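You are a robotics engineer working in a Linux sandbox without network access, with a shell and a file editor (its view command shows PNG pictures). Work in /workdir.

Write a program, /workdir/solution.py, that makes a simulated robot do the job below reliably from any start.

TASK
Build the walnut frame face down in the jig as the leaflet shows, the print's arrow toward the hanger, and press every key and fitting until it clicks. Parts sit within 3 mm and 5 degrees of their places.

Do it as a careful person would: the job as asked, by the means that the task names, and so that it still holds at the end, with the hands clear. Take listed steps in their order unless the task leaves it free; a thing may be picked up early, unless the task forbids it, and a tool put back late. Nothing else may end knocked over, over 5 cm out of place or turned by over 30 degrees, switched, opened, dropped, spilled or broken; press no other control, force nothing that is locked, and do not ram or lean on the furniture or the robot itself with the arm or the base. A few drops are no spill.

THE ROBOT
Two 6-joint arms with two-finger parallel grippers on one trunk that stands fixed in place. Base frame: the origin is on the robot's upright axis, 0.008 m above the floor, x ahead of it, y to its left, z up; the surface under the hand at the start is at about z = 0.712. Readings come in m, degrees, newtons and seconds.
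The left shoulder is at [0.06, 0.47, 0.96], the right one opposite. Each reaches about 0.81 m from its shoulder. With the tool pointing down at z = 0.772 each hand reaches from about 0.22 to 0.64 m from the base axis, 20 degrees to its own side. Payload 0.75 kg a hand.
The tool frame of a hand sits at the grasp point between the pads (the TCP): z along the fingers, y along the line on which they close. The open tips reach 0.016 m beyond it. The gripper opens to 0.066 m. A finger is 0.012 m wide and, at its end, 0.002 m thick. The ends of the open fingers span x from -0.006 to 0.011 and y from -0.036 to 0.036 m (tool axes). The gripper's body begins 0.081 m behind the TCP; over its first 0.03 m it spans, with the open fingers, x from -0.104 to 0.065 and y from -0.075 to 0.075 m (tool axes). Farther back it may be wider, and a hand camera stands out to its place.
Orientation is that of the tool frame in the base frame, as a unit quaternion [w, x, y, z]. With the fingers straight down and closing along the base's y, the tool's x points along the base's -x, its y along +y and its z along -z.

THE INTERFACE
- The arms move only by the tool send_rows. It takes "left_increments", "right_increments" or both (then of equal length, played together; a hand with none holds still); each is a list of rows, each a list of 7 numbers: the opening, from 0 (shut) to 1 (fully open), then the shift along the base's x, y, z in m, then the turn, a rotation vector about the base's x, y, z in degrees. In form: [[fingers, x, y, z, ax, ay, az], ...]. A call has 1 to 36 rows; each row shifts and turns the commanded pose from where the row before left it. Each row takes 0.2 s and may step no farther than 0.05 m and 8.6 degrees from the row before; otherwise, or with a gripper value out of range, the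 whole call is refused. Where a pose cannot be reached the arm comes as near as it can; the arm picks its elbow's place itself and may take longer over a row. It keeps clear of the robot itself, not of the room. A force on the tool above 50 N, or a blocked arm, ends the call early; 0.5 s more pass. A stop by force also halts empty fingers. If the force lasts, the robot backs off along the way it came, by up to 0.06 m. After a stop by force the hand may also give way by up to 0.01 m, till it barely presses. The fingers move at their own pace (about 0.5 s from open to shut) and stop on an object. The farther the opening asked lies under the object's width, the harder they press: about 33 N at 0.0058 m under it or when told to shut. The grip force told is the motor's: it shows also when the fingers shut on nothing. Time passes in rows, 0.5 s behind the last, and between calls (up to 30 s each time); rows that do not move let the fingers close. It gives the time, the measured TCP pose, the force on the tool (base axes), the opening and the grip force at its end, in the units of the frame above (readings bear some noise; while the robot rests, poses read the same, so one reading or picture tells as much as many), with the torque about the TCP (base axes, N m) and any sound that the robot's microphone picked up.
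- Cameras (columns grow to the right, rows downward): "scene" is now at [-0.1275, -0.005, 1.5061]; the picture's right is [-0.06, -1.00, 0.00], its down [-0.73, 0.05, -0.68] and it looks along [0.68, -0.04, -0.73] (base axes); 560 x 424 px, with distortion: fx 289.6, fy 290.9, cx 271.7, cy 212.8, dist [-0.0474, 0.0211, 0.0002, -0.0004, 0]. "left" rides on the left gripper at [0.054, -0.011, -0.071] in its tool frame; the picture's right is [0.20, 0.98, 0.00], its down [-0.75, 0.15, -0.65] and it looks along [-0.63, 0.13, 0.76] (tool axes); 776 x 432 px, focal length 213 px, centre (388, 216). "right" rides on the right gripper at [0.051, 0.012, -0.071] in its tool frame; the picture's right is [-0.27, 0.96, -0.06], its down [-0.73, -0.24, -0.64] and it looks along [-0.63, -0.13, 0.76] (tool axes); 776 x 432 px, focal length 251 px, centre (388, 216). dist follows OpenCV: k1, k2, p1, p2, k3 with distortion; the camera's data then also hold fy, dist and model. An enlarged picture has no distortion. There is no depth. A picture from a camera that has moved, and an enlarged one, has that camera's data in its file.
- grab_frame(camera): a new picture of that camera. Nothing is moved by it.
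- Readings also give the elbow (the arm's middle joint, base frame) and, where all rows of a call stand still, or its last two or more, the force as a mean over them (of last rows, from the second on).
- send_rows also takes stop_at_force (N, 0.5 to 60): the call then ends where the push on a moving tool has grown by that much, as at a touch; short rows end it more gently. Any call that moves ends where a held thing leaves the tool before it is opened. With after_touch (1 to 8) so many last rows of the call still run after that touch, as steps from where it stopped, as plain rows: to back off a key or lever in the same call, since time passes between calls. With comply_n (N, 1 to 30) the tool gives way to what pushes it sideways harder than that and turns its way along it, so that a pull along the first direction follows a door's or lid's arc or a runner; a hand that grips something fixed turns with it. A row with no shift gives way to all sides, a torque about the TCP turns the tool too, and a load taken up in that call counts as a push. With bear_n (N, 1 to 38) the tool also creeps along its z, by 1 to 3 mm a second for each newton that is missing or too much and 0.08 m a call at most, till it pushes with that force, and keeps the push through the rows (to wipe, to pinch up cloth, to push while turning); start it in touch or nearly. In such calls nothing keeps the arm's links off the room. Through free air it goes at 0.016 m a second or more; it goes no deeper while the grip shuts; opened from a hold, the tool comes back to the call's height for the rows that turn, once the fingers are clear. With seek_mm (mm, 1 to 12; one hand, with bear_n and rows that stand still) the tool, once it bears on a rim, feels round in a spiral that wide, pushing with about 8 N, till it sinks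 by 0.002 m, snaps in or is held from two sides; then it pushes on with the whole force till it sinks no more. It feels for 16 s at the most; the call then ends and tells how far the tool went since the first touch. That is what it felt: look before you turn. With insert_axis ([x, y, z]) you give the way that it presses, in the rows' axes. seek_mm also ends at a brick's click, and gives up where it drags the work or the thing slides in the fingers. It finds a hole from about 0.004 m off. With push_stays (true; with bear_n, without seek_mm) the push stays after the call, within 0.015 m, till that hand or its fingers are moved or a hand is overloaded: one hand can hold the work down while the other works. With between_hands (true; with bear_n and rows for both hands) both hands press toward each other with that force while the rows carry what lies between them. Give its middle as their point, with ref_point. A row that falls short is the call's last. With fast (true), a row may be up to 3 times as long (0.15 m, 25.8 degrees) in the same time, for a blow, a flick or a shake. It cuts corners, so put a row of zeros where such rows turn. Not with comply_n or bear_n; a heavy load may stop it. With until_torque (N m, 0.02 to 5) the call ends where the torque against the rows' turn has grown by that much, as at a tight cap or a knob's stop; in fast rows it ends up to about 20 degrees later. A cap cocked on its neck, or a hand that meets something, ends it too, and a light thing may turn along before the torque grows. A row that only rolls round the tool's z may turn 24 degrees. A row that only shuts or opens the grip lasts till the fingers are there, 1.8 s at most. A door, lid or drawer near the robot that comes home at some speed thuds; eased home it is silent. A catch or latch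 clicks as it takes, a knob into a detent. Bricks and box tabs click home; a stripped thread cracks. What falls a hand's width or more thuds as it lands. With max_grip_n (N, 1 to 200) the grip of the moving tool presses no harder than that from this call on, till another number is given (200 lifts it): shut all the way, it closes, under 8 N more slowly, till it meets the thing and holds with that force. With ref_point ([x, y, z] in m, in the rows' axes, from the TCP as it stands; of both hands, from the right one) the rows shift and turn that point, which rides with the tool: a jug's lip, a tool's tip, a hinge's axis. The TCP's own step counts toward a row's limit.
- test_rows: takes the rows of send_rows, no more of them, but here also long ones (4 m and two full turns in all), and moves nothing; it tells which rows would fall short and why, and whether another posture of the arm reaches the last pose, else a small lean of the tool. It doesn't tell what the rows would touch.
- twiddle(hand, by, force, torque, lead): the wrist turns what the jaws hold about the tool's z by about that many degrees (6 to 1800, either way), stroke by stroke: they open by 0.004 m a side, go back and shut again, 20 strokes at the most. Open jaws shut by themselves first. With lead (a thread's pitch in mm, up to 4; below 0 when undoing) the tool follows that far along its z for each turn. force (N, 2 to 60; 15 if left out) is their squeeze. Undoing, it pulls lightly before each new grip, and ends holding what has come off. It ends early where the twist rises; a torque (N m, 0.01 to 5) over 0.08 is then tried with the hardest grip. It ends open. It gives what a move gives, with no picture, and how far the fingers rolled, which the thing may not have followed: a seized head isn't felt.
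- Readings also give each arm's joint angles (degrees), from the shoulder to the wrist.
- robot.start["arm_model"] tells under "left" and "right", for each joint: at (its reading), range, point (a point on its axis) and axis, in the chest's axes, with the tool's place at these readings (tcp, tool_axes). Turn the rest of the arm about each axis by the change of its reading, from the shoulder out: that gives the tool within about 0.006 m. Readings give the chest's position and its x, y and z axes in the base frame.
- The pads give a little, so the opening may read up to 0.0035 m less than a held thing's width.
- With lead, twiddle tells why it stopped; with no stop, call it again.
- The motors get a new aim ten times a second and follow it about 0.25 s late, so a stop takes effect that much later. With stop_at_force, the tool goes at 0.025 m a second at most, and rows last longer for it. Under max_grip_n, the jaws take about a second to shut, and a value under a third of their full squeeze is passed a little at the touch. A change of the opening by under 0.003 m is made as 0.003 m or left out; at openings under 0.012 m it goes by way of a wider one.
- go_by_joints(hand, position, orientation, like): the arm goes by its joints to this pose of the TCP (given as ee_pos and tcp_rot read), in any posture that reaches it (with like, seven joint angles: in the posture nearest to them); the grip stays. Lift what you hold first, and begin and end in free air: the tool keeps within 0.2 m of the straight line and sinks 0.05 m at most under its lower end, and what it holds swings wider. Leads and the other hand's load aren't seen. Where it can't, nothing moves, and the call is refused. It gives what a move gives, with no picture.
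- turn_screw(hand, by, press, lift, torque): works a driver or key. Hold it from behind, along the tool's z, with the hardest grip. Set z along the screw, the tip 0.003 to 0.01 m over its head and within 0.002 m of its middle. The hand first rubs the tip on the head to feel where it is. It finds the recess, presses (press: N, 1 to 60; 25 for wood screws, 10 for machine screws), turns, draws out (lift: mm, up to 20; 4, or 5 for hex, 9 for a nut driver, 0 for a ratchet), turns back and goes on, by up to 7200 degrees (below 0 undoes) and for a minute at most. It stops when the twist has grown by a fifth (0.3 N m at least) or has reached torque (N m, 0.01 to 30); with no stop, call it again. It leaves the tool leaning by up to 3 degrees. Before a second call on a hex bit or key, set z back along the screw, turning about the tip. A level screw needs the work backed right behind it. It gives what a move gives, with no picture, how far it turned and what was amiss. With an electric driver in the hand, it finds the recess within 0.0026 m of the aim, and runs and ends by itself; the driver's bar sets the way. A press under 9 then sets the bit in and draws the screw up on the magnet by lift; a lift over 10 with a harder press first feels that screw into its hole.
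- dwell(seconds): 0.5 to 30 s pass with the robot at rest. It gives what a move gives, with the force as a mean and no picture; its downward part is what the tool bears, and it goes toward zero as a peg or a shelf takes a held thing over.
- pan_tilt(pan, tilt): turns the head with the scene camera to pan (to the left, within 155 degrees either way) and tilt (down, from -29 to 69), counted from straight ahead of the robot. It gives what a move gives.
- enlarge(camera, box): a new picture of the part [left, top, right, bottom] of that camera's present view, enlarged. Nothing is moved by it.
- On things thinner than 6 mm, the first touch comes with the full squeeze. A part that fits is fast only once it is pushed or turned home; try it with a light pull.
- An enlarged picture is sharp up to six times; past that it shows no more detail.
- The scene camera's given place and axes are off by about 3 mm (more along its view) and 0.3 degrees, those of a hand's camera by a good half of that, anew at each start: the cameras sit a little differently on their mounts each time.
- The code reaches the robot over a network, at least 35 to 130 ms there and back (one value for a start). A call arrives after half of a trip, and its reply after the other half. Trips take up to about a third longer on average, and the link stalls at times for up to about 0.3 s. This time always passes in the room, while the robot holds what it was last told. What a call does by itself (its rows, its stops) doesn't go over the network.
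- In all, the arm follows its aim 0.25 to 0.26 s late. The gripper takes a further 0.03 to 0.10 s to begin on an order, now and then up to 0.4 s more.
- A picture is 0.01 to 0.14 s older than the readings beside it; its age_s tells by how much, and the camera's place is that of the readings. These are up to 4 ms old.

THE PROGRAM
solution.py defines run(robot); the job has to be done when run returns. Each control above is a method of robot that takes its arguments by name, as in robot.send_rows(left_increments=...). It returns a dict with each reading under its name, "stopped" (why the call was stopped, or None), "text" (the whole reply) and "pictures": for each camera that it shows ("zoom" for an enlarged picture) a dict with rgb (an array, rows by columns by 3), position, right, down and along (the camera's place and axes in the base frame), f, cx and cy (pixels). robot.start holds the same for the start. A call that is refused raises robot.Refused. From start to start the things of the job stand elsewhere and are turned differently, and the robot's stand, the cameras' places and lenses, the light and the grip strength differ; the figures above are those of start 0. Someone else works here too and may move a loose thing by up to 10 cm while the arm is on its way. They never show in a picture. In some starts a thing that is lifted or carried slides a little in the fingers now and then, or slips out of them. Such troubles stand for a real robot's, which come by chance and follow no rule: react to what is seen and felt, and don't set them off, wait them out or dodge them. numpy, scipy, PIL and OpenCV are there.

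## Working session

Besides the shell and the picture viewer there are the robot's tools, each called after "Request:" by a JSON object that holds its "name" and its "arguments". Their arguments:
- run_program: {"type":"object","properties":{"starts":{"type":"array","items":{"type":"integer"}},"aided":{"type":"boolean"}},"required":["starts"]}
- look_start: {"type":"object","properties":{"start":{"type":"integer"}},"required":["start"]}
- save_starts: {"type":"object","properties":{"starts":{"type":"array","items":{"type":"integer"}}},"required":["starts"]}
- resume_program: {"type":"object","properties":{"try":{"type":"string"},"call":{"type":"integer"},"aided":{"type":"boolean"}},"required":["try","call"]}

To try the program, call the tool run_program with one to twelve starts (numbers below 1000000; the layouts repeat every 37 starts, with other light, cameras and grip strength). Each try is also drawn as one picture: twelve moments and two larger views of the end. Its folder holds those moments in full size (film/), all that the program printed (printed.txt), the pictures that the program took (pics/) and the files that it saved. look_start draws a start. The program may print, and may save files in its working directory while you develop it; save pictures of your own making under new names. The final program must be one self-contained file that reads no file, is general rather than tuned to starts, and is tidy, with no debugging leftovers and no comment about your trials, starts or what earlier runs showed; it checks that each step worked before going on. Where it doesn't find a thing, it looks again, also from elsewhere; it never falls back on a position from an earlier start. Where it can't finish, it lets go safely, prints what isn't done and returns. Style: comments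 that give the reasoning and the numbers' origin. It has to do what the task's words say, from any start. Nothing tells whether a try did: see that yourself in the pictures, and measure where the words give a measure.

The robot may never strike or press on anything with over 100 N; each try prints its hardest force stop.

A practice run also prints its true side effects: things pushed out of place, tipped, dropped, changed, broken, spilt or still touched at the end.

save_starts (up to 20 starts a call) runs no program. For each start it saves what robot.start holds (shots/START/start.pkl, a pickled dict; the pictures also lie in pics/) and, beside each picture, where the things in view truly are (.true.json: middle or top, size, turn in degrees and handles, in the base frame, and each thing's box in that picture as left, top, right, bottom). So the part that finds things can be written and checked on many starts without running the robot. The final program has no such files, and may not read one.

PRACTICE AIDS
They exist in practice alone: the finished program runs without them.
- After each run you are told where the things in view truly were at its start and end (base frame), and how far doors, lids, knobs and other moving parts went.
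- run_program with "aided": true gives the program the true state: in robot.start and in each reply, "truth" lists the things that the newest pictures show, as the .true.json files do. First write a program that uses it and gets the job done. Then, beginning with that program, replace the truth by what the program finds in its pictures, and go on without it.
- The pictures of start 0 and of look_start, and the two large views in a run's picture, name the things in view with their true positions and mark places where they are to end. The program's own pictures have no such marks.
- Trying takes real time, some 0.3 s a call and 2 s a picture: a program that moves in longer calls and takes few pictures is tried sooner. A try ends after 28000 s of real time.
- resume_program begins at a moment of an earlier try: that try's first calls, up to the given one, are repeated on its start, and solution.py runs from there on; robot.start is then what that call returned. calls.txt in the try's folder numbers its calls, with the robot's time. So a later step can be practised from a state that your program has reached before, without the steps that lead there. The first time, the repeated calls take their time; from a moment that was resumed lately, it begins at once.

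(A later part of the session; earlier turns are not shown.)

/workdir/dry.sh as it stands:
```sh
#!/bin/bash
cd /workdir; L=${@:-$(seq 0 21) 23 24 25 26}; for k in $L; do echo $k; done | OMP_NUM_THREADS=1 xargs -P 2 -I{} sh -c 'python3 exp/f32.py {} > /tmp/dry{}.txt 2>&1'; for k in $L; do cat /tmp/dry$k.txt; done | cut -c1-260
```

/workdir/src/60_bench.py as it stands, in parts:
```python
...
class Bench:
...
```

```bash
cd /workdir && cat exp/sim.py; echo -----; cat exp/f32.py; echo -----; cat exp/hook.py; echo ----; cat exp/e15.py exp/e17.py; cat exp/f50.py
```

```text
"""Kinematic stand-in for the robot: catches Python errors and planning failures."""
from fake import *
import dev,traceback
VERBOSE=[0]
dev.note=lambda *a:VERBOSE[0] and print(*a)
dev.snap=lambda *a,**k:None
class Sim:
    Refused=KeyError
    def __init__(s,w):
        s.w=w; s.start=w.link.robot.start; s.r=dict(w.link.readings); s.n=0; s.rows=0; w.link.robot=s
        s.q={a:a.joints for a in w.arms}; s.c={a:a.command.copy() for a in w.arms}
    def send_rows(s,**kw):
        s.n+=1; s.r=dict(s.r,stopped=None,text='',heard=None)
        for a in s.w.arms:
            rows=kw.get(a.side+'_increments')
            if not rows: continue
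            T=a.nominal.tool(s.c[a])
            for r in rows:
                assert norm(r[1:4])<=0.05 and norm(r[4:])<=8.6,r
                s.rows+=1; T=nudged(T,np.r_[r[1:4],np.radians(r[4:])]); c=a.nominal.solve(T,s.c[a])
                if c is None or (c<a.nominal.low).any() or (c>a.nominal.high).any(): s.r['text']='out of reach'; print('CMD LIMIT',None if c is None else (c/DEG).round()); continue
                if hand_at(T,WIDEST,0.5).gap(s.w.bench.deck)<0: s.r['text']='out of reach'; print('DECK',(T[:3,3]*1e3).round()); continue
                s.c[a]=c; s.q[a]=np.clip(s.q[a],c+a.SAG-a.PLAY,c+a.SAG+a.PLAY)
            if getattr(s,'stop',None) is not None: s.q[a]=s.stop; s.r['heard']=s.heard
            T=a.nominal.tool(s.q[a]); v=rotvec(T); an=norm(v); s.r[a.side+'_ee_pos']=T[:3,3]; s.r[a.side+'_tcp_rot']=np.r_[np.cos(an/2),np.sin(an/2)*unit(v)]
            s.r[a.side+'_joint angles']=np.insert(s.q[a],2,0)/DEG
            o=rows[-1][0]*WIDEST
            if o==0 and getattr(s,'next_width',None): o=s.next_width
            elif o==0 and not a.held:
                P=a.trim@a.chain.tool(s.q[a]); y=np.linspace(-.03,.03,241)
                for b in s.w.bench.of(*LOOSE,*SHEETS)+[x.held.at(x.pose@x.held.T) for x in s.w.arms if x.held]:
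                    for x,z in itertools.product((-1,4,9),(.0158,.013,.0115,.01)):
                        hit=y[b.distance(apply(P,np.c_[y*0+x*MM,y,y*0+z]))<0]
                        if len(hit): o=max(o,np.ptp(hit)+.00025)
            elif o==0: o=s.r[a.side+'_grip_width']
            s.r[a.side+'_grip_width']=o
        return s.r
    def grab_frame(s,camera): s.n+=1; p=s.w.lens if camera=='scene' else s.start['pictures'][camera]; return dict(pictures={camera:dict(p,rgb=p['rgb']*0)})
    def enlarge(s,camera,box): return dict(pictures=dict(zoom=s.grab_frame(camera)['pictures'][camera]))
_f=Arm.follow
def follow(self,path,push=None,*a,**k):
    S=self.link.robot; S.stop=None if push is None else path[-1]; S.heard=None
    if push is not None and norm(push)>8: S.stop=self.joints
    if push is not None and norm(push)>29: S.heard='snap'
    r=_f(self,path,push,*a,**k); S.stop=None; return r
Arm.follow=follow
dev.fit=lambda views,bodies,used,*a,**k:{b:(1.0,200) for b in used}
Worker.spot=lambda *a:True
def tb(): print(*[l.strip()[:110].replace('File "/workdir/src/','') for l in traceback.format_exc().splitlines() if l.startswith("  File") or not l.startswith(" ")][-5:])
_rub=Arm.rub
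def rub(self,offsets,force,point=TIP):
    _rub(self,offsets,force,point); return self.straight(shift(-3*MM*EZ)@self.pose,-EZ)
Arm.rub=rub
def tb(): print(*[l.strip()[:110].replace('File "/workdir/src/','').replace('.py", line',':') for l in traceback.format_exc().splitlines() if ('/src/' in l and l.startswith("  File")) or not l.startswith((" ","Trace"))][-5:])
-----
"""dry run of the whole job from real surveyed states"""
from sim import *
def state_of(k):
    for run in ('028','027','026'):
        d='%s_start%d'%(run,k); F=glob.glob('/workdir/runs/%s/state*.pkl'%d)
        if F: return d,min(int(os.path.basename(f)[5:-4]) for f in F)
def load(k):
    st=state_of(k)
    if st: w=offline(*st); w.chosen=None
    else:
        v,B=pickle.load(open('/tmp/f14.pkl','rb'))[k]; w=fake_worker(k,B); ref=offline('020_start3',281); w.lens,w.eye=ref.lens,ref.eye
    for b in w.bench.of('jig','rack',*LOOSE,*SHEETS): b.shape=make_shape(b.kind,w.bench.scale)
    w.bench.deck=Bench().deck
    for b in w.bench.bodies: b.T=shift(EX*float(os.environ.get('DX',0))*MM)@b.T
    for a,b in vars(Worker(Fake(0))).items():
        if not hasattr(w,a): setattr(w,a,b)
    return w
if __name__=='__main__':
  for k in [int(a) for a in sys.argv[1:]]:
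    w=load(k); S=Sim(w); t=time.time(); takes=[0]
    _t=Worker.take
    def take(self,p,h):
        takes[0]+=1; S.next_width=h.grasp.width-MM
        if h.cost+h.cramp>9: print(k,' hard',p.kind,(p.middle[:2]*1e3).round(),h.grasp.label,'span+%.0f'%((h.span-h.grasp.width)/MM),'cost %.0f cramp %d'%(h.cost,h.cramp))
        try: return _t(self,p,h)
        finally: S.next_width=None
    w.take=take.__get__(w)
    def search(kind,fallen=0): raise KeyError('hidden '+kind)
    w.search=search; w.link.seat,w.link.clicked=None,[]; _s=w.slide_sheet; w.slide_sheet=lambda s,a:(s.kind=='pane' and print(k,' slide',round(a/MM)),_s(s,a))
    for name,m,thing in w.steps():
        try: m(thing)
        except Exception as e:
            if isinstance(e,KeyError) or (isinstance(e,AttributeError) and 'part' in str(e)): continue
            print(k,name,getattr(thing,'T',np.eye(4))[:2,3],w.chosen and (w.chosen.middle[:2]*1e3).round(),end=' '); tb()
            for a in w.arms:
                if a.held: a.held=None
            if w.chosen in w.bench.bodies and w.chosen not in w.mounted: w.bench.bodies.remove(w.chosen)
            if 'moulding' in name: break
    print(k,'calls',S.n,'rows',S.rows,'takes',takes[0],'%.0fs'%(time.time()-t),flush=True)
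-----


# ---- dev only ----
import pickle,time,os,sys,io,traceback
np.set_printoptions(precision=2,suppress=True,linewidth=220)
LOG=[]; T0=time.time(); OUT=open('out.txt','w')
def tw(t): return np.r_[t[:3]/MM,t[3:]/DEG]
def note(*a): print('[%d %ds]'%(len(LOG)+BASE[0],time.time()-T0),*a,file=OUT,flush=True)
BASE=[0]
_call=Link.call
def call(self,name,**kw):
    t=time.time(); r=_call(self,name,**kw)
    LOG.append(dict(n=len(LOG)+1+BASE[0],name=name,kw=kw,real=time.time()-t,r={k:v for k,v in r.items() if k!='pictures'},last={k:v for k,v in self.readings.items() if k not in('pictures','truth')}))
    return r
Link.call=call
_follow=Arm.follow
FOL=[]
def follow(self,path,*a,**k):
    q0=self.joints; r=_follow(self,path,*a,**k); q=self.joints
    FOL.append(dict(n=len(LOG)+BASE[0],side=self.side,q0=q0,goal=path[-1],prev=path[-2] if len(path)>1 else q0,q=q,err=tw(difference(self.chain.tool(q),self.chain.tool(path[-1])))))
    return r
Arm.follow=follow
class P(pickle.Pickler):
    def persistent_id(self,o):
        if isinstance(o,Link): return 'link'
        if isinstance(o,type) and globals().get(o.__name__) is o and o.__module__==Link.__module__: return 'class:'+o.__name__
def save_state(w,name=None):
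    n=len(LOG)+BASE[0]; P(open(name or 'state%d.pkl'%n,'wb')).dump(w); note('state saved',n)
def load_state(robot,d,n):
    link=Link(robot); BASE[0]=n
    class U(pickle.Unpickler):
        def persistent_load(self,i): return link if i=='link' else globals()[i[6:]]
    w=U(open('/workdir/runs/%s/state%d.pkl'%(d,n),'rb')).load()
    for b in w.bench.of('jig','rack',*LOOSE,*SHEETS)+[a.held for a in w.arms if a.held]: b.shape=make_shape(b.kind,w.bench.scale)
    return w
def save_log(robot):
    pickle.dump(LOG,open('log.pkl','wb')); pickle.dump(FOL,open('fol.pkl','wb')); pickle.dump({k:v for k,v in robot.start.items() if k!='pictures'},open('start.pkl','wb'))
SNAP=[0]
def snap(view,bodies,used,text=''):
    im=(255*(view.rgb[...,::-1]/255.)**0.65).astype(np.uint8).copy()
    for b in used:
        e=Edges(view,b,bodies,5)
        if not len(e): continue
        e.measure(3)
        for p,s in zip(e.uv,e.support()): cv2.circle(im,tuple(np.round(p*16).astype(int)),16,(0,255,0) if s>0.3 else (0,0,255),-1,cv2.LINE_AA,4)
    SNAP[0]+=1; cv2.putText(im,'%d %s'%(len(LOG)+BASE[0],text),(3,24),0,0.8,(0,255,255),2); cv2.imwrite('s%04d_%03d.jpg'%(len(LOG)+BASE[0],SNAP[0]),im)
def run(robot):
    try: go(robot)
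    except Exception: note(*[l.strip()[:140] for l in traceback.format_exc().splitlines() if l.startswith("  File") or not l.startswith(" ")][-5:]); print(traceback.format_exc().splitlines()[-1])
    finally: save_log(robot)
_hold=Worker.hold_up
def hold_up(self,arm,view,things,*a,**k):
    V=view if isinstance(view,list) else [view]; th=things; things=[b[0] if isinstance(b,tuple) else b for b in th]; T={b:b.T.copy() for b in things}; t0=V[0].T.copy(); f=_hold(self,arm,view,th,*a,**k)
    note(' look',arm.side[0],tw(difference(V[0].T,t0)).round(1),'jig %.2f/%d'%f[self.bench.jig],*['| %s%s %.2f/%d %s'%(b.kind,'*'*(b.hand is not None),*f[b],tw(difference(b.T,T[b])).round(1)[slice(None) if b.hand else [0,1,5]]) for b in things if f[b][1]])
    for v in V: snap(v,self.bench.bodies+arm.riders(),list(f)+arm.riders()[:1])
    return f
Worker.hold_up=hold_up
_lower=Arm.lower_to
def lower_to(self,*a,**k):
    n=len(LOG); m=_lower(self,*a,**k); note(' lower',len(LOG)-n,tw(m).round(1),self.reading('force')); return m
Arm.lower_to=lower_to
_take=Worker.take
def take(self,part,how):
    note('take',part.kind,how.arm.side,how.grasp.label,(part.middle*1e3).round()); r=_take(self,part,how); note(' width %.1f of %.1f'%(how.arm.width/MM,how.grasp.width/MM) if r else 'NOT THERE',how.arm.reading('finger_force')); return r
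Worker.take=take
def truth(robot,w,names):
    out=[]
    for t in w.link.call('grab_frame',camera='scene').get('truth',[]):
        if any(n in t['name'] for n in names): out.append(t); note('  true',t['name'],t['centre'],t['yaw'],t['tilt'])
    return out
def extra(r): return [l for l in r['text'].splitlines() if not l.startswith(('left','right','chest','head','time_s'))]
_c2=Link.call
def call(self,name,**kw):
    r=_c2(self,name,**kw)
    if r.get('stopped') or r.get('heard'): note('  >>',r.get('stopped'),r.get('heard'))
    return r
Link.call=call
def whole(w,first=0,last=99):
    for a,b in vars(Worker.__new__(Worker)).items(): pass
    for a in('astray','chosen','source'): setattr(w,a,getattr(w,a,None))
    for i,(name,m,thing) in enumerate(w.steps()):
        if i>last: return
        if i<first:
            if isinstance(thing,Seat): thing.part=min([b for b in w.mounted if b.kind==thing.kind],key=lambda b:norm(b.middle-thing.T[:3,3]))
            continue
        note('STEP',i,name); w.attempt(m,thing); save_state(w); save_log(w.link.robot)
    for a in w.arms: a.park()
    note('ALL DONE clicks',len(w.link.clicked)); w.link.picture('scene',np.r_[View(w.lens).project(w.bench.jig.middle)-(60,45),View(w.lens).project(w.bench.jig.middle)+(60,45)])
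----
def go(robot):
    w=Worker(robot); w.prepare(); save_state(w); note('parts',[b.kind for b in w.bench.of(*LOOSE)],w.bench.scale); whole(w)
def go(robot):
    w=load_state(robot,'030_start20',335); whole(w,8,13)
from fake import *
w=offline('032_start59',514); B=w.bench
print([(b.kind,(b.middle*1e3).round()) for b in B.bodies if b not in w.mounted])
d=B.of('dispenser'); print(d and (d[0].shape.low,d[0].shape.high))
part=w.choose('button'); a=w.left
print(np.degrees(a.chain.low),np.degrees(a.chain.high))
for heading in range(90,271,30):
  out=[]
  for lean in (20,30,40,50):
    for roll in (0,180):
        R=tool_axes(heading,lean,roll); T=pose(R,part.middle-R@TIP); q=a.reach(T)
        out.append('-' if q is None else '%d/%d/%d/q%d'%(a.deck_room(q)*1e3,B.room([hand_at(T,.038)],[part])*1e3,a.forearm_room(a.chain.links(q)[1])*1e3,q[5]/DEG))
  print(heading,out)
seat=max((button_seat(B,m) for m in w.frame.values()),key=lambda s:s.T[1,3]); print(seat.T[:3,3])
for p in B.of('button'):
    t=time.time(); print(p.middle,next_leg(w.arms,p,[(0,seat.T@shift(5*MM*EZ))])[0],time.time()-t)
```

```bash
cd /workdir && cat >> exp/sim.py <<'EOF'
Bench.settle=lambda *a,**k:1.0
EOF
cat exp/fake.py | head -40; time ./dry.sh $(seq 0 26)
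```

```text
from dev import *
class Fake:
    Refused=KeyError
    def __init__(s,k): s.start=pickle.load(open('/workdir/shots/%d/start.pkl'%k,'rb'))
def fake_worker(k,B):
    w=Worker(Fake(k)); w.bench=B
    for a in w.arms: a.bench=B
    return w
if __name__=='__main__':
    v,B=pickle.load(open('/tmp/f14.pkl','rb'))[0]; w=fake_worker(0,B)
    t=time.time(); print(w.left.room(w.left.joints),time.time()-t)
    for a,p in ((w.left,(0.45,0.3,0.8)),(w.right,(0.45,0.0,0.8)),(w.right,(.25,-.58,1.02))):
        t=time.time(); P=a.route(a.within_reach(pose(tool_axes(-30*a.sign,10),p))); print(len(P),time.time()-t,len(a.rows(P,.04)))
def offline(d,n):
    link=Link(Fake(0)); L=pickle.load(open('/workdir/runs/%s/log.pkl'%d,'rb')); link.readings=[l for l in L if l['n']==n][0]['last']
    class U(pickle.Unpickler):
        def persistent_load(self,i): return link if i=='link' else globals()[i[6:]]
    return U(open('/workdir/runs/%s/state%d.pkl'%(d,n),'rb')).load()
def views_of(w,run):
    """call number -> view, with the calibrated chain and no trim"""
    G={l['n']:l for l in logpics('/workdir/runs/'+run)}
    def get(n):
        l=G[n]; w.link.readings=l['last']
        if l['cam']=='scene': v=View(loadpic(l['file'])); v.T=w.eye; return v,None
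        a=getattr(w,l['cam']); a.trim=np.eye(4); return View(loadpic(l['file']),a.pose,a.mount,a.side),a
    return get
0 laying the pane [-0.02  0.  ] [ 399. -129.] 80_job: 557, in lay_sheet 80_job: 447, in watch NameError: name 'bench' is not defined. Did you mean: 'self.bench'?
0 laying the mount [-0.02  0.  ] [ 399. -129.] 80_job: 557, in lay_sheet 80_job: 447, in watch NameError: name 'bench' is not defined. Did you mean: 'self.bench'?
0 laying the print [ 0.03 -0.  ] [ 399. -129.] 80_job: 547, in lay_sheet 80_job: 529, in fetch_sheet 80_job: 447, in watch NameError: name 'bench' is not defined. Did you mean: 'self.bench'?
0 laying the backing [0.03 0.  ] [ 399. -129.] 80_job: 547, in lay_sheet 80_job: 529, in fetch_sheet 80_job: 447, in watch NameError: name 'bench' is not defined. Did you mean: 'self.bench'?
Traceback (most recent call last):
  File "/workdir/exp/f32.py", line 30, in <module>
    for name,m,thing in w.steps():
                        ~~~~~~~^^
  File "/workdir/src/80_job.py", line 671, in steps
    for seat in from_left(button_seat(bench, m) for m in self.frame.values()) + backing_seats(bench, *bench.of("backing")):
                                                                                ~~~~~~~~~~~~~^^^^^^^^^^^^^^^^^^^^^^^^^^^^^
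TypeError: backing_seats() missing 1 required positional argument: 'backing'
1  slide 49
1  hard key [ 715. -385.] (0, -27, 0, 8.5) span+4 cost 9 cramp 6
1 laying the pane [-0.02  0.  ] [ 442. -145.] 80_job: 557, in lay_sheet 80_job: 447, in watch NameError: name 'bench' is not defined. Did you mean: 'self.bench'?
1 laying the mount [-0.02  0.  ] [ 442. -145.] 80_job: 557, in lay_sheet 80_job: 447, in watch NameError: name 'bench' is not defined. Did you mean: 'self.bench'?
1 laying the print [ 0.03 -0.  ] [ 442. -145.] 80_job: 547, in lay_sheet 80_job: 529, in fetch_sheet 80_job: 447, in watch NameError: name 'bench' is not defined. Did you mean: 'self.bench'?
1 laying the backing [0.01 0.  ] [ 442. -145.] 80_job: 547, in lay_sheet 80_job: 529, in fetch_sheet 80_job: 447, in watch NameError: name 'bench' is not defined. Did you mean: 'self.bench'?
Traceback (most recent call last):
  File "/workdir/exp/f32.py", line 30, in <module>
    for name,m,thing in w.steps():
                        ~~~~~~~^^
  File "/workdir/src/80_job.py", line 671, in steps
    for seat in from_left(button_seat(bench, m) for m in self.frame.values()) + backing_seats(bench, *bench.of("backing")):
                                                                                ~~~~~~~~~~~~~^^^^^^^^^^^^^^^^^^^^^^^^^^^^^
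TypeError: backing_seats() missing 1 required positional argument: 'backing'
2 laying the pane [-0.02  0.  ] [406.  -9.] 80_job: 557, in lay_sheet 80_job: 447, in watch NameError: name 'bench' is not defined. Did you mean: 'self.bench'?
2 laying the mount [-0.01  0.  ] [406.  -9.] 80_job: 557, in lay_sheet 80_job: 447, in watch NameError: name 'bench' is not defined. Did you mean: 'self.bench'?
2 laying the print [ 0.01 -0.  ] [406.  -9.] 80_job: 547, in lay_sheet 80_job: 529, in fetch_sheet 80_job: 447, in watch NameError: name 'bench' is not defined. Did you mean: 'self.bench'?
2 laying the backing [0.01 0.  ] [406.  -9.] 80_job: 547, in lay_sheet 80_job: 529, in fetch_sheet 80_job: 447, in watch NameError: name 'bench' is not defined. Did you mean: 'self.bench'?
Traceback (most recent call last):
  File "/workdir/exp/f32.py", line 30, in <module>
    for name,m,thing in w.steps():
                        ~~~~~~~^^
  File "/workdir/src/80_job.py", line 671, in steps
    for seat in from_left(button_seat(bench, m) for m in self.frame.values()) + backing_seats(bench, *bench.of("backing")):
                                                                                ~~~~~~~~~~~~~^^^^^^^^^^^^^^^^^^^^^^^^^^^^^
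TypeError: backing_seats() missing 1 required positional argument: 'backing'
3 laying the pane [-0.02  0.  ] [ 534. -166.] 80_job: 557, in lay_sheet 80_job: 447, in watch NameError: name 'bench' is not defined. Did you mean: 'self.bench'?
3 laying the mount [-0.02  0.  ] [ 534. -166.] 80_job: 557, in lay_sheet 80_job: 447, in watch NameError: name 'bench' is not defined. Did you mean: 'self.bench'?
3 laying the print [ 0.03 -0.  ] [ 534. -166.] 80_job: 547, in lay_sheet 80_job: 529, in fetch_sheet 80_job: 447, in watch NameError: name 'bench' is not defined. Did you mean: 'self.bench'?
3 laying the backing [-0.02 -0.  ] [ 534. -166.] 80_job: 547, in lay_sheet 80_job: 529, in fetch_sheet 80_job: 447, in watch NameError: name 'bench' is not defined. Did you mean: 'self.bench'?
Traceback (most recent call last):
  File "/workdir/exp/f32.py", line 30, in <module>
    for name,m,thing in w.steps():
                        ~~~~~~~^^
  File "/workdir/src/80_job.py", line 671, in steps
    for seat in from_left(button_seat(bench, m) for m in self.frame.values()) + backing_seats(bench, *bench.of("backing")):
                                                                                ~~~~~~~~~~~~~^^^^^^^^^^^^^^^^^^^^^^^^^^^^^
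TypeError: backing_seats() missing 1 required positional argument: 'backing'
4 laying the pane [-0.02  0.  ] [ 431. -165.] 80_job: 557, in lay_sheet 80_job: 447, in watch NameError: name 'bench' is not defined. Did you mean: 'self.bench'?
4 laying the mount [-0.02  0.  ] [ 431. -165.] 80_job: 557, in lay_sheet 80_job: 447, in watch NameError: name 'bench' is not defined. Did you mean: 'self.bench'?
4 laying the print [ 0.03 -0.  ] [ 431. -165.] 80_job: 547, in lay_sheet 80_job: 529, in fetch_sheet 80_job: 447, in watch NameError: name 'bench' is not defined. Did you mean: 'self.bench'?
4 laying the backing [0.03 0.  ] [ 431. -165.] 80_job: 547, in lay_sheet 80_job: 529, in fetch_sheet 80_job: 447, in watch NameError: name 'bench' is not defined. Did you mean: 'self.bench'?
Traceback (most recent call last):
  File "/workdir/exp/f32.py", line 30, in <module>
    for name,m,thing in w.steps():
                        ~~~~~~~^^
  File "/workdir/src/80_job.py", line 671, in steps
    for seat in from_left(button_seat(bench, m) for m in self.frame.values()) + backing_seats(bench, *bench.of("backing")):
                                                                                ~~~~~~~~~~~~~^^^^^^^^^^^^^^^^^^^^^^^^^^^^^
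TypeError: backing_seats() missing 1 required positional argument: 'backing'
5 laying the pane [-0.02  0.  ] [422. -35.] 80_job: 557, in lay_sheet 80_job: 447, in watch NameError: name 'bench' is not defined. Did you mean: 'self.bench'?
5 laying the mount [-0.02  0.  ] [422. -35.] 80_job: 557, in lay_sheet 80_job: 447, in watch NameError: name 'bench' is not defined. Did you mean: 'self.bench'?
5 laying the print [ 0.01 -0.  ] [422. -35.] 80_job: 547, in lay_sheet 80_job: 529, in fetch_sheet 80_job: 447, in watch NameError: name 'bench' is not defined. Did you mean: 'self.bench'?
5 laying the backing [0.01 0.  ] [422. -35.] 80_job: 547, in lay_sheet 80_job: 529, in fetch_sheet 80_job: 447, in watch NameError: name 'bench' is not defined. Did you mean: 'self.bench'?
Traceback (most recent call last):
  File "/workdir/exp/f32.py", line 30, in <module>
    for name,m,thing in w.steps():
                        ~~~~~~~^^
  File "/workdir/src/80_job.py", line 671, in steps
    for seat in from_left(button_seat(bench, m) for m in self.frame.values()) + backing_seats(bench, *bench.of("backing")):
                                                                                ~~~~~~~~~~~~~^^^^^^^^^^^^^^^^^^^^^^^^^^^^^
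TypeError: backing_seats() missing 1 required positional argument: 'backing'
6 laying the pane [-0.02  0.  ] [ 473. -105.] 80_job: 557, in lay_sheet 80_job: 447, in watch NameError: name 'bench' is not defined. Did you mean: 'self.bench'?
6 laying the mount [-0.01  0.  ] [ 473. -105.] 80_job: 557, in lay_sheet 80_job: 447, in watch NameError: name 'bench' is not defined. Did you mean: 'self.bench'?
6 laying the print [ 0.03 -0.  ] [ 473. -105.] 80_job: 547, in lay_sheet 80_job: 529, in fetch_sheet 80_job: 447, in watch NameError: name 'bench' is not defined. Did you mean: 'self.bench'?
6 laying the backing [0.03 0.  ] [ 473. -105.] 80_job: 547, in lay_sheet 80_job: 529, in fetch_sheet 80_job: 447, in watch NameError: name 'bench' is not defined. Did you mean: 'self.bench'?
Traceback (most recent call last):
  File "/workdir/exp/f32.py", line 30, in <module>
    for name,m,thing in w.steps():
                        ~~~~~~~^^
  File "/workdir/src/80_job.py", line 671, in steps
    for seat in from_left(button_seat(bench, m) for m in self.frame.values()) + backing_seats(bench, *bench.of("backing")):
                                                                                ~~~~~~~~~~~~~^^^^^^^^^^^^^^^^^^^^^^^^^^^^^
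TypeError: backing_seats() missing 1 required positional argument: 'backing'
7 laying the pane [-0.02  0.  ] [ 402. -171.] 80_job: 557, in lay_sheet 80_job: 447, in watch NameError: name 'bench' is not defined. Did you mean: 'self.bench'?
7 laying the mount [-0.02  0.  ] [ 402. -171.] 80_job: 557, in lay_sheet 80_job: 447, in watch NameError: name 'bench' is not defined. Did you mean: 'self.bench'?
7 laying the print [ 0.03 -0.  ] [ 402. -171.] 80_job: 547, in lay_sheet 80_job: 529, in fetch_sheet 80_job: 447, in watch NameError: name 'bench' is not defined. Did you mean: 'self.bench'?
7 laying the backing [0.03 0.  ] [ 402. -171.] 80_job: 547, in lay_sheet 80_job: 529, in fetch_sheet 80_job: 447, in watch NameError: name 'bench' is not defined. Did you mean: 'self.bench'?
Traceback (most recent call last):
  File "/workdir/exp/f32.py", line 30, in <module>
    for name,m,thing in w.steps():
                        ~~~~~~~^^
  File "/workdir/src/80_job.py", line 671, in steps
    for seat in from_left(button_seat(bench, m) for m in self.frame.values()) + backing_seats(bench, *bench.of("backing")):
                                                                                ~~~~~~~~~~~~~^^^^^^^^^^^^^^^^^^^^^^^^^^^^^
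TypeError: backing_seats() missing 1 required positional argument: 'backing'
8 laying the pane [-0.02  0.  ] [ 449. -180.] 80_job: 557, in lay_sheet 80_job: 447, in watch NameError: name 'bench' is not defined. Did you mean: 'self.bench'?
8 laying the mount [-0.02  0.  ] [ 449. -180.] 80_job: 557, in lay_sheet 80_job: 447, in watch NameError: name 'bench' is not defined. Did you mean: 'self.bench'?
8 laying the print [ 0.03 -0.  ] [ 449. -180.] 80_job: 547, in lay_sheet 80_job: 529, in fetch_sheet 80_job: 447, in watch NameError: name 'bench' is not defined. Did you mean: 'self.bench'?
8 laying the backing [0.03 0.  ] [ 449. -180.] 80_job: 547, in lay_sheet 80_job: 529, in fetch_sheet 80_job: 447, in watch NameError: name 'bench' is not defined. Did you mean: 'self.bench'?
Traceback (most recent call last):
  File "/workdir/exp/f32.py", line 30, in <module>
    for name,m,thing in w.steps():
                        ~~~~~~~^^
  File "/workdir/src/80_job.py", line 671, in steps
    for seat in from_left(button_seat(bench, m) for m in self.frame.values()) + backing_seats(bench, *bench.of("backing")):
                                                                                ~~~~~~~~~~~~~^^^^^^^^^^^^^^^^^^^^^^^^^^^^^
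TypeError: backing_seats() missing 1 required positional argument: 'backing'
9 laying the pane [-0.02  0.  ] [ 470. -188.] 80_job: 557, in lay_sheet 80_job: 447, in watch NameError: name 'bench' is not defined. Did you mean: 'self.bench'?
9 laying the mount [-0.02  0.  ] [ 470. -188.] 80_job: 557, in lay_sheet 80_job: 447, in watch NameError: name 'bench' is not defined. Did you mean: 'self.bench'?
9 laying the print [ 0.03 -0.  ] [ 470. -188.] 80_job: 547, in lay_sheet 80_job: 529, in fetch_sheet 80_job: 447, in watch NameError: name 'bench' is not defined. Did you mean: 'self.bench'?
9 laying the backing [0.03 0.  ] [ 470. -188.] 80_job: 547, in lay_sheet 80_job: 529, in fetch_sheet 80_job: 447, in watch NameError: name 'bench' is not defined. Did you mean: 'self.bench'?
Traceback (most recent call last):
  File "/workdir/exp/f32.py", line 30, in <module>
    for name,m,thing in w.steps():
                        ~~~~~~~^^
  File "/workdir/src/80_job.py", line 671, in steps
    for seat in from_left(button_seat(bench, m) for m in self.frame.values()) + backing_seats(bench, *bench.of("backing")):
                                                                                ~~~~~~~~~~~~~^^^^^^^^^^^^^^^^^^^^^^^^^^^^^
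TypeError: backing_seats() missing 1 required positional argument: 'backing'
10 laying the pane [-0.02  0.  ] [ 532. -158.] 80_job: 557, in lay_sheet 80_job: 447, in watch NameError: name 'bench' is not defined. Did you mean: 'self.bench'?
10 laying the mount [-0.02  0.  ] [ 532. -158.] 80_job: 557, in lay_sheet 80_job: 447, in watch NameError: name 'bench' is not defined. Did you mean: 'self.bench'?
10 laying the print [ 0.03 -0.  ] [ 532. -158.] 80_job: 547, in lay_sheet 80_job: 529, in fetch_sheet 80_job: 447, in watch NameError: name 'bench' is not defined. Did you mean: 'self.bench'?
10 laying the backing [0.03 0.  ] [ 532. -158.] 80_job: 547, in lay_sheet 80_job: 529, in fetch_sheet 80_job: 447, in watch NameError: name 'bench' is not defined. Did you mean: 'self.bench'?
Traceback (most recent call last):
  File "/workdir/exp/f32.py", line 30, in <module>
    for name,m,thing in w.steps():
                        ~~~~~~~^^
  File "/workdir/src/80_job.py", line 671, in steps
    for seat in from_left(button_seat(bench, m) for m in self.frame.values()) + backing_seats(bench, *bench.of("backing")):
                                                                                ~~~~~~~~~~~~~^^^^^^^^^^^^^^^^^^^^^^^^^^^^^
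TypeError: backing_seats() missing 1 required positional argument: 'backing'
< truncated lines 161-201 >
... name 'bench' is not defined. Did you mean: 'self.bench'?
14 laying the backing [0.01 0.  ] [587. -98.] 80_job: 547, in lay_sheet 80_job: 529, in fetch_sheet 80_job: 447, in watch NameError: name 'bench' is not defined. Did you mean: 'self.bench'?
Traceback (most recent call last):
  File "/workdir/exp/f32.py", line 30, in <module>
    for name,m,thing in w.steps():
                        ~~~~~~~^^
  File "/workdir/src/80_job.py", line 671, in steps
    for seat in from_left(button_seat(bench, m) for m in self.frame.values()) + backing_seats(bench, *bench.of("backing")):
                                                                                ~~~~~~~~~~~~~^^^^^^^^^^^^^^^^^^^^^^^^^^^^^
TypeError: backing_seats() missing 1 required positional argument: 'backing'
15 laying the pane [-0.02  0.  ] [ 550. -124.] 80_job: 557, in lay_sheet 80_job: 447, in watch NameError: name 'bench' is not defined. Did you mean: 'self.bench'?
15 laying the mount [-0.02  0.  ] [ 550. -124.] 80_job: 557, in lay_sheet 80_job: 447, in watch NameError: name 'bench' is not defined. Did you mean: 'self.bench'?
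15 laying the print [ 0.03 -0.  ] [ 550. -124.] 80_job: 547, in lay_sheet 80_job: 529, in fetch_sheet 80_job: 447, in watch NameError: name 'bench' is not defined. Did you mean: 'self.bench'?
15 laying the backing [0.03 0.  ] [ 550. -124.] 80_job: 547, in lay_sheet 80_job: 529, in fetch_sheet 80_job: 447, in watch NameError: name 'bench' is not defined. Did you mean: 'self.bench'?
Traceback (most recent call last):
  File "/workdir/exp/f32.py", line 30, in <module>
    for name,m,thing in w.steps():
                        ~~~~~~~^^
  File "/workdir/src/80_job.py", line 671, in steps
    for seat in from_left(button_seat(bench, m) for m in self.frame.values()) + backing_seats(bench, *bench.of("backing")):
                                                                                ~~~~~~~~~~~~~^^^^^^^^^^^^^^^^^^^^^^^^^^^^^
TypeError: backing_seats() missing 1 required positional argument: 'backing'
16  hard long [662. 416.] (0, -27, 25, 17) span+2 cost 9 cramp 0
16 laying the pane [-0.02  0.  ] [439. -67.] 80_job: 557, in lay_sheet 80_job: 447, in watch NameError: name 'bench' is not defined. Did you mean: 'self.bench'?
16 laying the mount [-0.02  0.  ] [439. -67.] 80_job: 557, in lay_sheet 80_job: 447, in watch NameError: name 'bench' is not defined. Did you mean: 'self.bench'?
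16 laying the print [ 0.01 -0.  ] [439. -67.] 80_job: 547, in lay_sheet 80_job: 529, in fetch_sheet 80_job: 447, in watch NameError: name 'bench' is not defined. Did you mean: 'self.bench'?
16 laying the backing [0.01 0.  ] [439. -67.] 80_job: 547, in lay_sheet 80_job: 529, in fetch_sheet 80_job: 447, in watch NameError: name 'bench' is not defined. Did you mean: 'self.bench'?
Traceback (most recent call last):
  File "/workdir/exp/f32.py", line 30, in <module>
    for name,m,thing in w.steps():
                        ~~~~~~~^^
  File "/workdir/src/80_job.py", line 671, in steps
    for seat in from_left(button_seat(bench, m) for m in self.frame.values()) + backing_seats(bench, *bench.of("backing")):
                                                                                ~~~~~~~~~~~~~^^^^^^^^^^^^^^^^^^^^^^^^^^^^^
TypeError: backing_seats() missing 1 required positional argument: 'backing'
17  slide -49
17 laying the pane [-0.02  0.  ] [494. -34.] 80_job: 557, in lay_sheet 80_job: 447, in watch NameError: name 'bench' is not defined. Did you mean: 'self.bench'?
17 laying the mount [-0.02  0.  ] [494. -34.] 80_job: 557, in lay_sheet 80_job: 447, in watch NameError: name 'bench' is not defined. Did you mean: 'self.bench'?
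17 laying the print [ 0.03 -0.  ] [494. -34.] 80_job: 547, in lay_sheet 80_job: 529, in fetch_sheet 80_job: 447, in watch NameError: name 'bench' is not defined. Did you mean: 'self.bench'?
17 laying the backing [ 0.03 -0.  ] [494. -34.] 80_job: 547, in lay_sheet 80_job: 529, in fetch_sheet 80_job: 447, in watch NameError: name 'bench' is not defined. Did you mean: 'self.bench'?
Traceback (most recent call last):
  File "/workdir/exp/f32.py", line 30, in <module>
    for name,m,thing in w.steps():
                        ~~~~~~~^^
  File "/workdir/src/80_job.py", line 671, in steps
    for seat in from_left(button_seat(bench, m) for m in self.frame.values()) + backing_seats(bench, *bench.of("backing")):
                                                                                ~~~~~~~~~~~~~^^^^^^^^^^^^^^^^^^^^^^^^^^^^^
TypeError: backing_seats() missing 1 required positional argument: 'backing'
18  hard key [ 564. -103.] (0, 0, 0, 8.5) span+4 cost 9 cramp 1
18 laying the pane [-0.02  0.  ] [497. -55.] 80_job: 557, in lay_sheet 80_job: 447, in watch NameError: name 'bench' is not defined. Did you mean: 'self.bench'?
18 laying the mount [-0.02  0.  ] [497. -55.] 80_job: 557, in lay_sheet 80_job: 447, in watch NameError: name 'bench' is not defined. Did you mean: 'self.bench'?
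18 laying the print [ 0.03 -0.  ] [497. -55.] 80_job: 547, in lay_sheet 80_job: 529, in fetch_sheet 80_job: 447, in watch NameError: name 'bench' is not defined. Did you mean: 'self.bench'?
18 laying the backing [0.03 0.  ] [497. -55.] 80_job: 547, in lay_sheet 80_job: 529, in fetch_sheet 80_job: 447, in watch NameError: name 'bench' is not defined. Did you mean: 'self.bench'?
Traceback (most recent call last):
  File "/workdir/exp/f32.py", line 30, in <module>
    for name,m,thing in w.steps():
                        ~~~~~~~^^
  File "/workdir/src/80_job.py", line 671, in steps
    for seat in from_left(button_seat(bench, m) for m in self.frame.values()) + backing_seats(bench, *bench.of("backing")):
                                                                                ~~~~~~~~~~~~~^^^^^^^^^^^^^^^^^^^^^^^^^^^^^
TypeError: backing_seats() missing 1 required positional argument: 'backing'
19 laying the pane [-0.02  0.  ] [ 465. -118.] 80_job: 557, in lay_sheet 80_job: 447, in watch NameError: name 'bench' is not defined. Did you mean: 'self.bench'?
19 laying the mount [-0.02  0.  ] [ 465. -118.] 80_job: 557, in lay_sheet 80_job: 447, in watch NameError: name 'bench' is not defined. Did you mean: 'self.bench'?
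19 laying the print [ 0.02 -0.  ] [ 465. -118.] 80_job: 547, in lay_sheet 80_job: 529, in fetch_sheet 80_job: 447, in watch NameError: name 'bench' is not defined. Did you mean: 'self.bench'?
19 laying the backing [0.01 0.  ] [ 465. -118.] 80_job: 547, in lay_sheet 80_job: 529, in fetch_sheet 80_job: 447, in watch NameError: name 'bench' is not defined. Did you mean: 'self.bench'?
Traceback (most recent call last):
  File "/workdir/exp/f32.py", line 30, in <module>
    for name,m,thing in w.steps():
                        ~~~~~~~^^
  File "/workdir/src/80_job.py", line 671, in steps
    for seat in from_left(button_seat(bench, m) for m in self.frame.values()) + backing_seats(bench, *bench.of("backing")):
                                                                                ~~~~~~~~~~~~~^^^^^^^^^^^^^^^^^^^^^^^^^^^^^
TypeError: backing_seats() missing 1 required positional argument: 'backing'
20  hard key [ 341. -376.] (90, 19, 0, 8.5) span+6 cost 10 cramp 6
20 laying the pane [-0.02  0.  ] [ 469. -169.] 80_job: 557, in lay_sheet 80_job: 447, in watch NameError: name 'bench' is not defined. Did you mean: 'self.bench'?
20 laying the mount [-0.02  0.  ] [ 469. -169.] 80_job: 557, in lay_sheet 80_job: 447, in watch NameError: name 'bench' is not defined. Did you mean: 'self.bench'?
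20 laying the print [ 0.03 -0.  ] [ 469. -169.] 80_job: 547, in lay_sheet 80_job: 529, in fetch_sheet 80_job: 447, in watch NameError: name 'bench' is not defined. Did you mean: 'self.bench'?
20 laying the backing [ 0.03 -0.  ] [ 469. -169.] 80_job: 547, in lay_sheet 80_job: 529, in fetch_sheet 80_job: 447, in watch NameError: name 'bench' is not defined. Did you mean: 'self.bench'?
Traceback (most recent call last):
  File "/workdir/exp/f32.py", line 30, in <module>
    for name,m,thing in w.steps():
                        ~~~~~~~^^
  File "/workdir/src/80_job.py", line 671, in steps
    for seat in from_left(button_seat(bench, m) for m in self.frame.values()) + backing_seats(bench, *bench.of("backing")):
                                                                                ~~~~~~~~~~~~~^^^^^^^^^^^^^^^^^^^^^^^^^^^^^
TypeError: backing_seats() missing 1 required positional argument: 'backing'
21 laying the pane [-0.02  0.  ] [ 359. -131.] 80_job: 557, in lay_sheet 80_job: 447, in watch NameError: name 'bench' is not defined. Did you mean: 'self.bench'?
21 laying the mount [-0.02  0.  ] [ 359. -131.] 80_job: 557, in lay_sheet 80_job: 447, in watch NameError: name 'bench' is not defined. Did you mean: 'self.bench'?
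21 laying the print [ 0.03 -0.  ] [ 359. -131.] 80_job: 547, in lay_sheet 80_job: 529, in fetch_sheet 80_job: 447, in watch NameError: name 'bench' is not defined. Did you mean: 'self.bench'?
21 laying the backing [ 0.03 -0.  ] [ 359. -131.] 80_job: 547, in lay_sheet 80_job: 529, in fetch_sheet 80_job: 447, in watch NameError: name 'bench' is not defined. Did you mean: 'self.bench'?
Traceback (most recent call last):
  File "/workdir/exp/f32.py", line 30, in <module>
    for name,m,thing in w.steps():
                        ~~~~~~~^^
  File "/workdir/src/80_job.py", line 671, in steps
    for seat in from_left(button_seat(bench, m) for m in self.frame.values()) + backing_seats(bench, *bench.of("backing")):
                                                                                ~~~~~~~~~~~~~^^^^^^^^^^^^^^^^^^^^^^^^^^^^^
TypeError: backing_seats() missing 1 required positional argument: 'backing'
22 laying the left moulding [0. 0.] [ 179. -262.] 80_job: 257, in lay_moulding 80_job: 241, in fetch 80_job: 233, in plan_leg dev.Trouble: no hand can bring the short to its place
22 calls 46 rows 241 takes 3 11s
23 laying the pane [-0.01  0.  ] [494. -51.] 80_job: 557, in lay_sheet 80_job: 447, in watch NameError: name 'bench' is not defined. Did you mean: 'self.bench'?
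23 laying the mount [-0.01  0.  ] [494. -51.] 80_job: 557, in lay_sheet 80_job: 447, in watch NameError: name 'bench' is not defined. Did you mean: 'self.bench'?
23 laying the print [ 0.03 -0.  ] [494. -51.] 80_job: 547, in lay_sheet 80_job: 529, in fetch_sheet 80_job: 447, in watch NameError: name 'bench' is not defined. Did you mean: 'self.bench'?
23 laying the backing [-0.02 -0.  ] [494. -51.] 80_job: 547, in lay_sheet 80_job: 529, in fetch_sheet 80_job: 447, in watch NameError: name 'bench' is not defined. Did you mean: 'self.bench'?
Traceback (most recent call last):
  File "/workdir/exp/f32.py", line 30, in <module>
    for name,m,thing in w.steps():
                        ~~~~~~~^^
  File "/workdir/src/80_job.py", line 671, in steps
    for seat in from_left(button_seat(bench, m) for m in self.frame.values()) + backing_seats(bench, *bench.of("backing")):
                                                                                ~~~~~~~~~~~~~^^^^^^^^^^^^^^^^^^^^^^^^^^^^^
TypeError: backing_seats() missing 1 required positional argument: 'backing'
24  slide -51
24  hard key [ 668. -244.] (0, -10, 0, 8.5) span+8 cost 13 cramp 0
24 laying the pane [-0.02  0.  ] [ 605. -167.] 80_job: 557, in lay_sheet 80_job: 447, in watch NameError: name 'bench' is not defined. Did you mean: 'self.bench'?
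24 laying the mount [-0.02  0.  ] [ 605. -167.] 80_job: 557, in lay_sheet 80_job: 447, in watch NameError: name 'bench' is not defined. Did you mean: 'self.bench'?
24 laying the print [ 0.03 -0.  ] [ 605. -167.] 80_job: 547, in lay_sheet 80_job: 529, in fetch_sheet 80_job: 447, in watch NameError: name 'bench' is not defined. Did you mean: 'self.bench'?
24 laying the backing [0.03 0.  ] [ 605. -167.] 80_job: 547, in lay_sheet 80_job: 529, in fetch_sheet 80_job: 447, in watch NameError: name 'bench' is not defined. Did you mean: 'self.bench'?
Traceback (most recent call last):
  File "/workdir/exp/f32.py", line 30, in <module>
    for name,m,thing in w.steps():
                        ~~~~~~~^^
  File "/workdir/src/80_job.py", line 671, in steps
    for seat in from_left(button_seat(bench, m) for m in self.frame.values()) + backing_seats(bench, *bench.of("backing")):
                                                                                ~~~~~~~~~~~~~^^^^^^^^^^^^^^^^^^^^^^^^^^^^^
TypeError: backing_seats() missing 1 required positional argument: 'backing'
25 laying the pane [-0.02  0.  ] [347. -95.] 80_job: 557, in lay_sheet 80_job: 447, in watch NameError: name 'bench' is not defined. Did you mean: 'self.bench'?
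25 laying the mount [-0.02  0.  ] [347. -95.] 80_job: 557, in lay_sheet 80_job: 447, in watch NameError: name 'bench' is not defined. Did you mean: 'self.bench'?
25 laying the print [ 0.03 -0.  ] [347. -95.] 80_job: 547, in lay_sheet 80_job: 529, in fetch_sheet 80_job: 447, in watch NameError: name 'bench' is not defined. Did you mean: 'self.bench'?
25 laying the backing [0.03 0.  ] [347. -95.] 80_job: 547, in lay_sheet 80_job: 529, in fetch_sheet 80_job: 447, in watch NameError: name 'bench' is not defined. Did you mean: 'self.bench'?
Traceback (most recent call last):
  File "/workdir/exp/f32.py", line 30, in <module>
    for name,m,thing in w.steps():
                        ~~~~~~~^^
  File "/workdir/src/80_job.py", line 671, in steps
    for seat in from_left(button_seat(bench, m) for m in self.frame.values()) + backing_seats(bench, *bench.of("backing")):
                                                                                ~~~~~~~~~~~~~^^^^^^^^^^^^^^^^^^^^^^^^^^^^^
TypeError: backing_seats() missing 1 required positional argument: 'backing'
26 laying the pane [-0.01  0.  ] [516. -40.] 80_job: 557, in lay_sheet 80_job: 447, in watch NameError: name 'bench' is not defined. Did you mean: 'self.bench'?
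26 laying the mount [-0.01  0.  ] [516. -40.] 80_job: 557, in lay_sheet 80_job: 447, in watch NameError: name 'bench' is not defined. Did you mean: 'self.bench'?
26 laying the print [ 0.03 -0.  ] [516. -40.] 80_job: 547, in lay_sheet 80_job: 529, in fetch_sheet 80_job: 447, in watch NameError: name 'bench' is not defined. Did you mean: 'self.bench'?
26 laying the backing [0.03 0.  ] [516. -40.] 80_job: 547, in lay_sheet 80_job: 529, in fetch_sheet 80_job: 447, in watch NameError: name 'bench' is not defined. Did you mean: 'self.bench'?
Traceback (most recent call last):
  File "/workdir/exp/f32.py", line 30, in <module>
    for name,m,thing in w.steps():
                        ~~~~~~~^^
  File "/workdir/src/80_job.py", line 671, in steps
    for seat in from_left(button_seat(bench, m) for m in self.frame.values()) + backing_seats(bench, *bench.of("backing")):
                                                                                ~~~~~~~~~~~~~^^^^^^^^^^^^^^^^^^^^^^^^^^^^^
TypeError: backing_seats() missing 1 required positional argument: 'backing'
real	5m54.450s
user	11m27.762s
sys	0m5.278s
```

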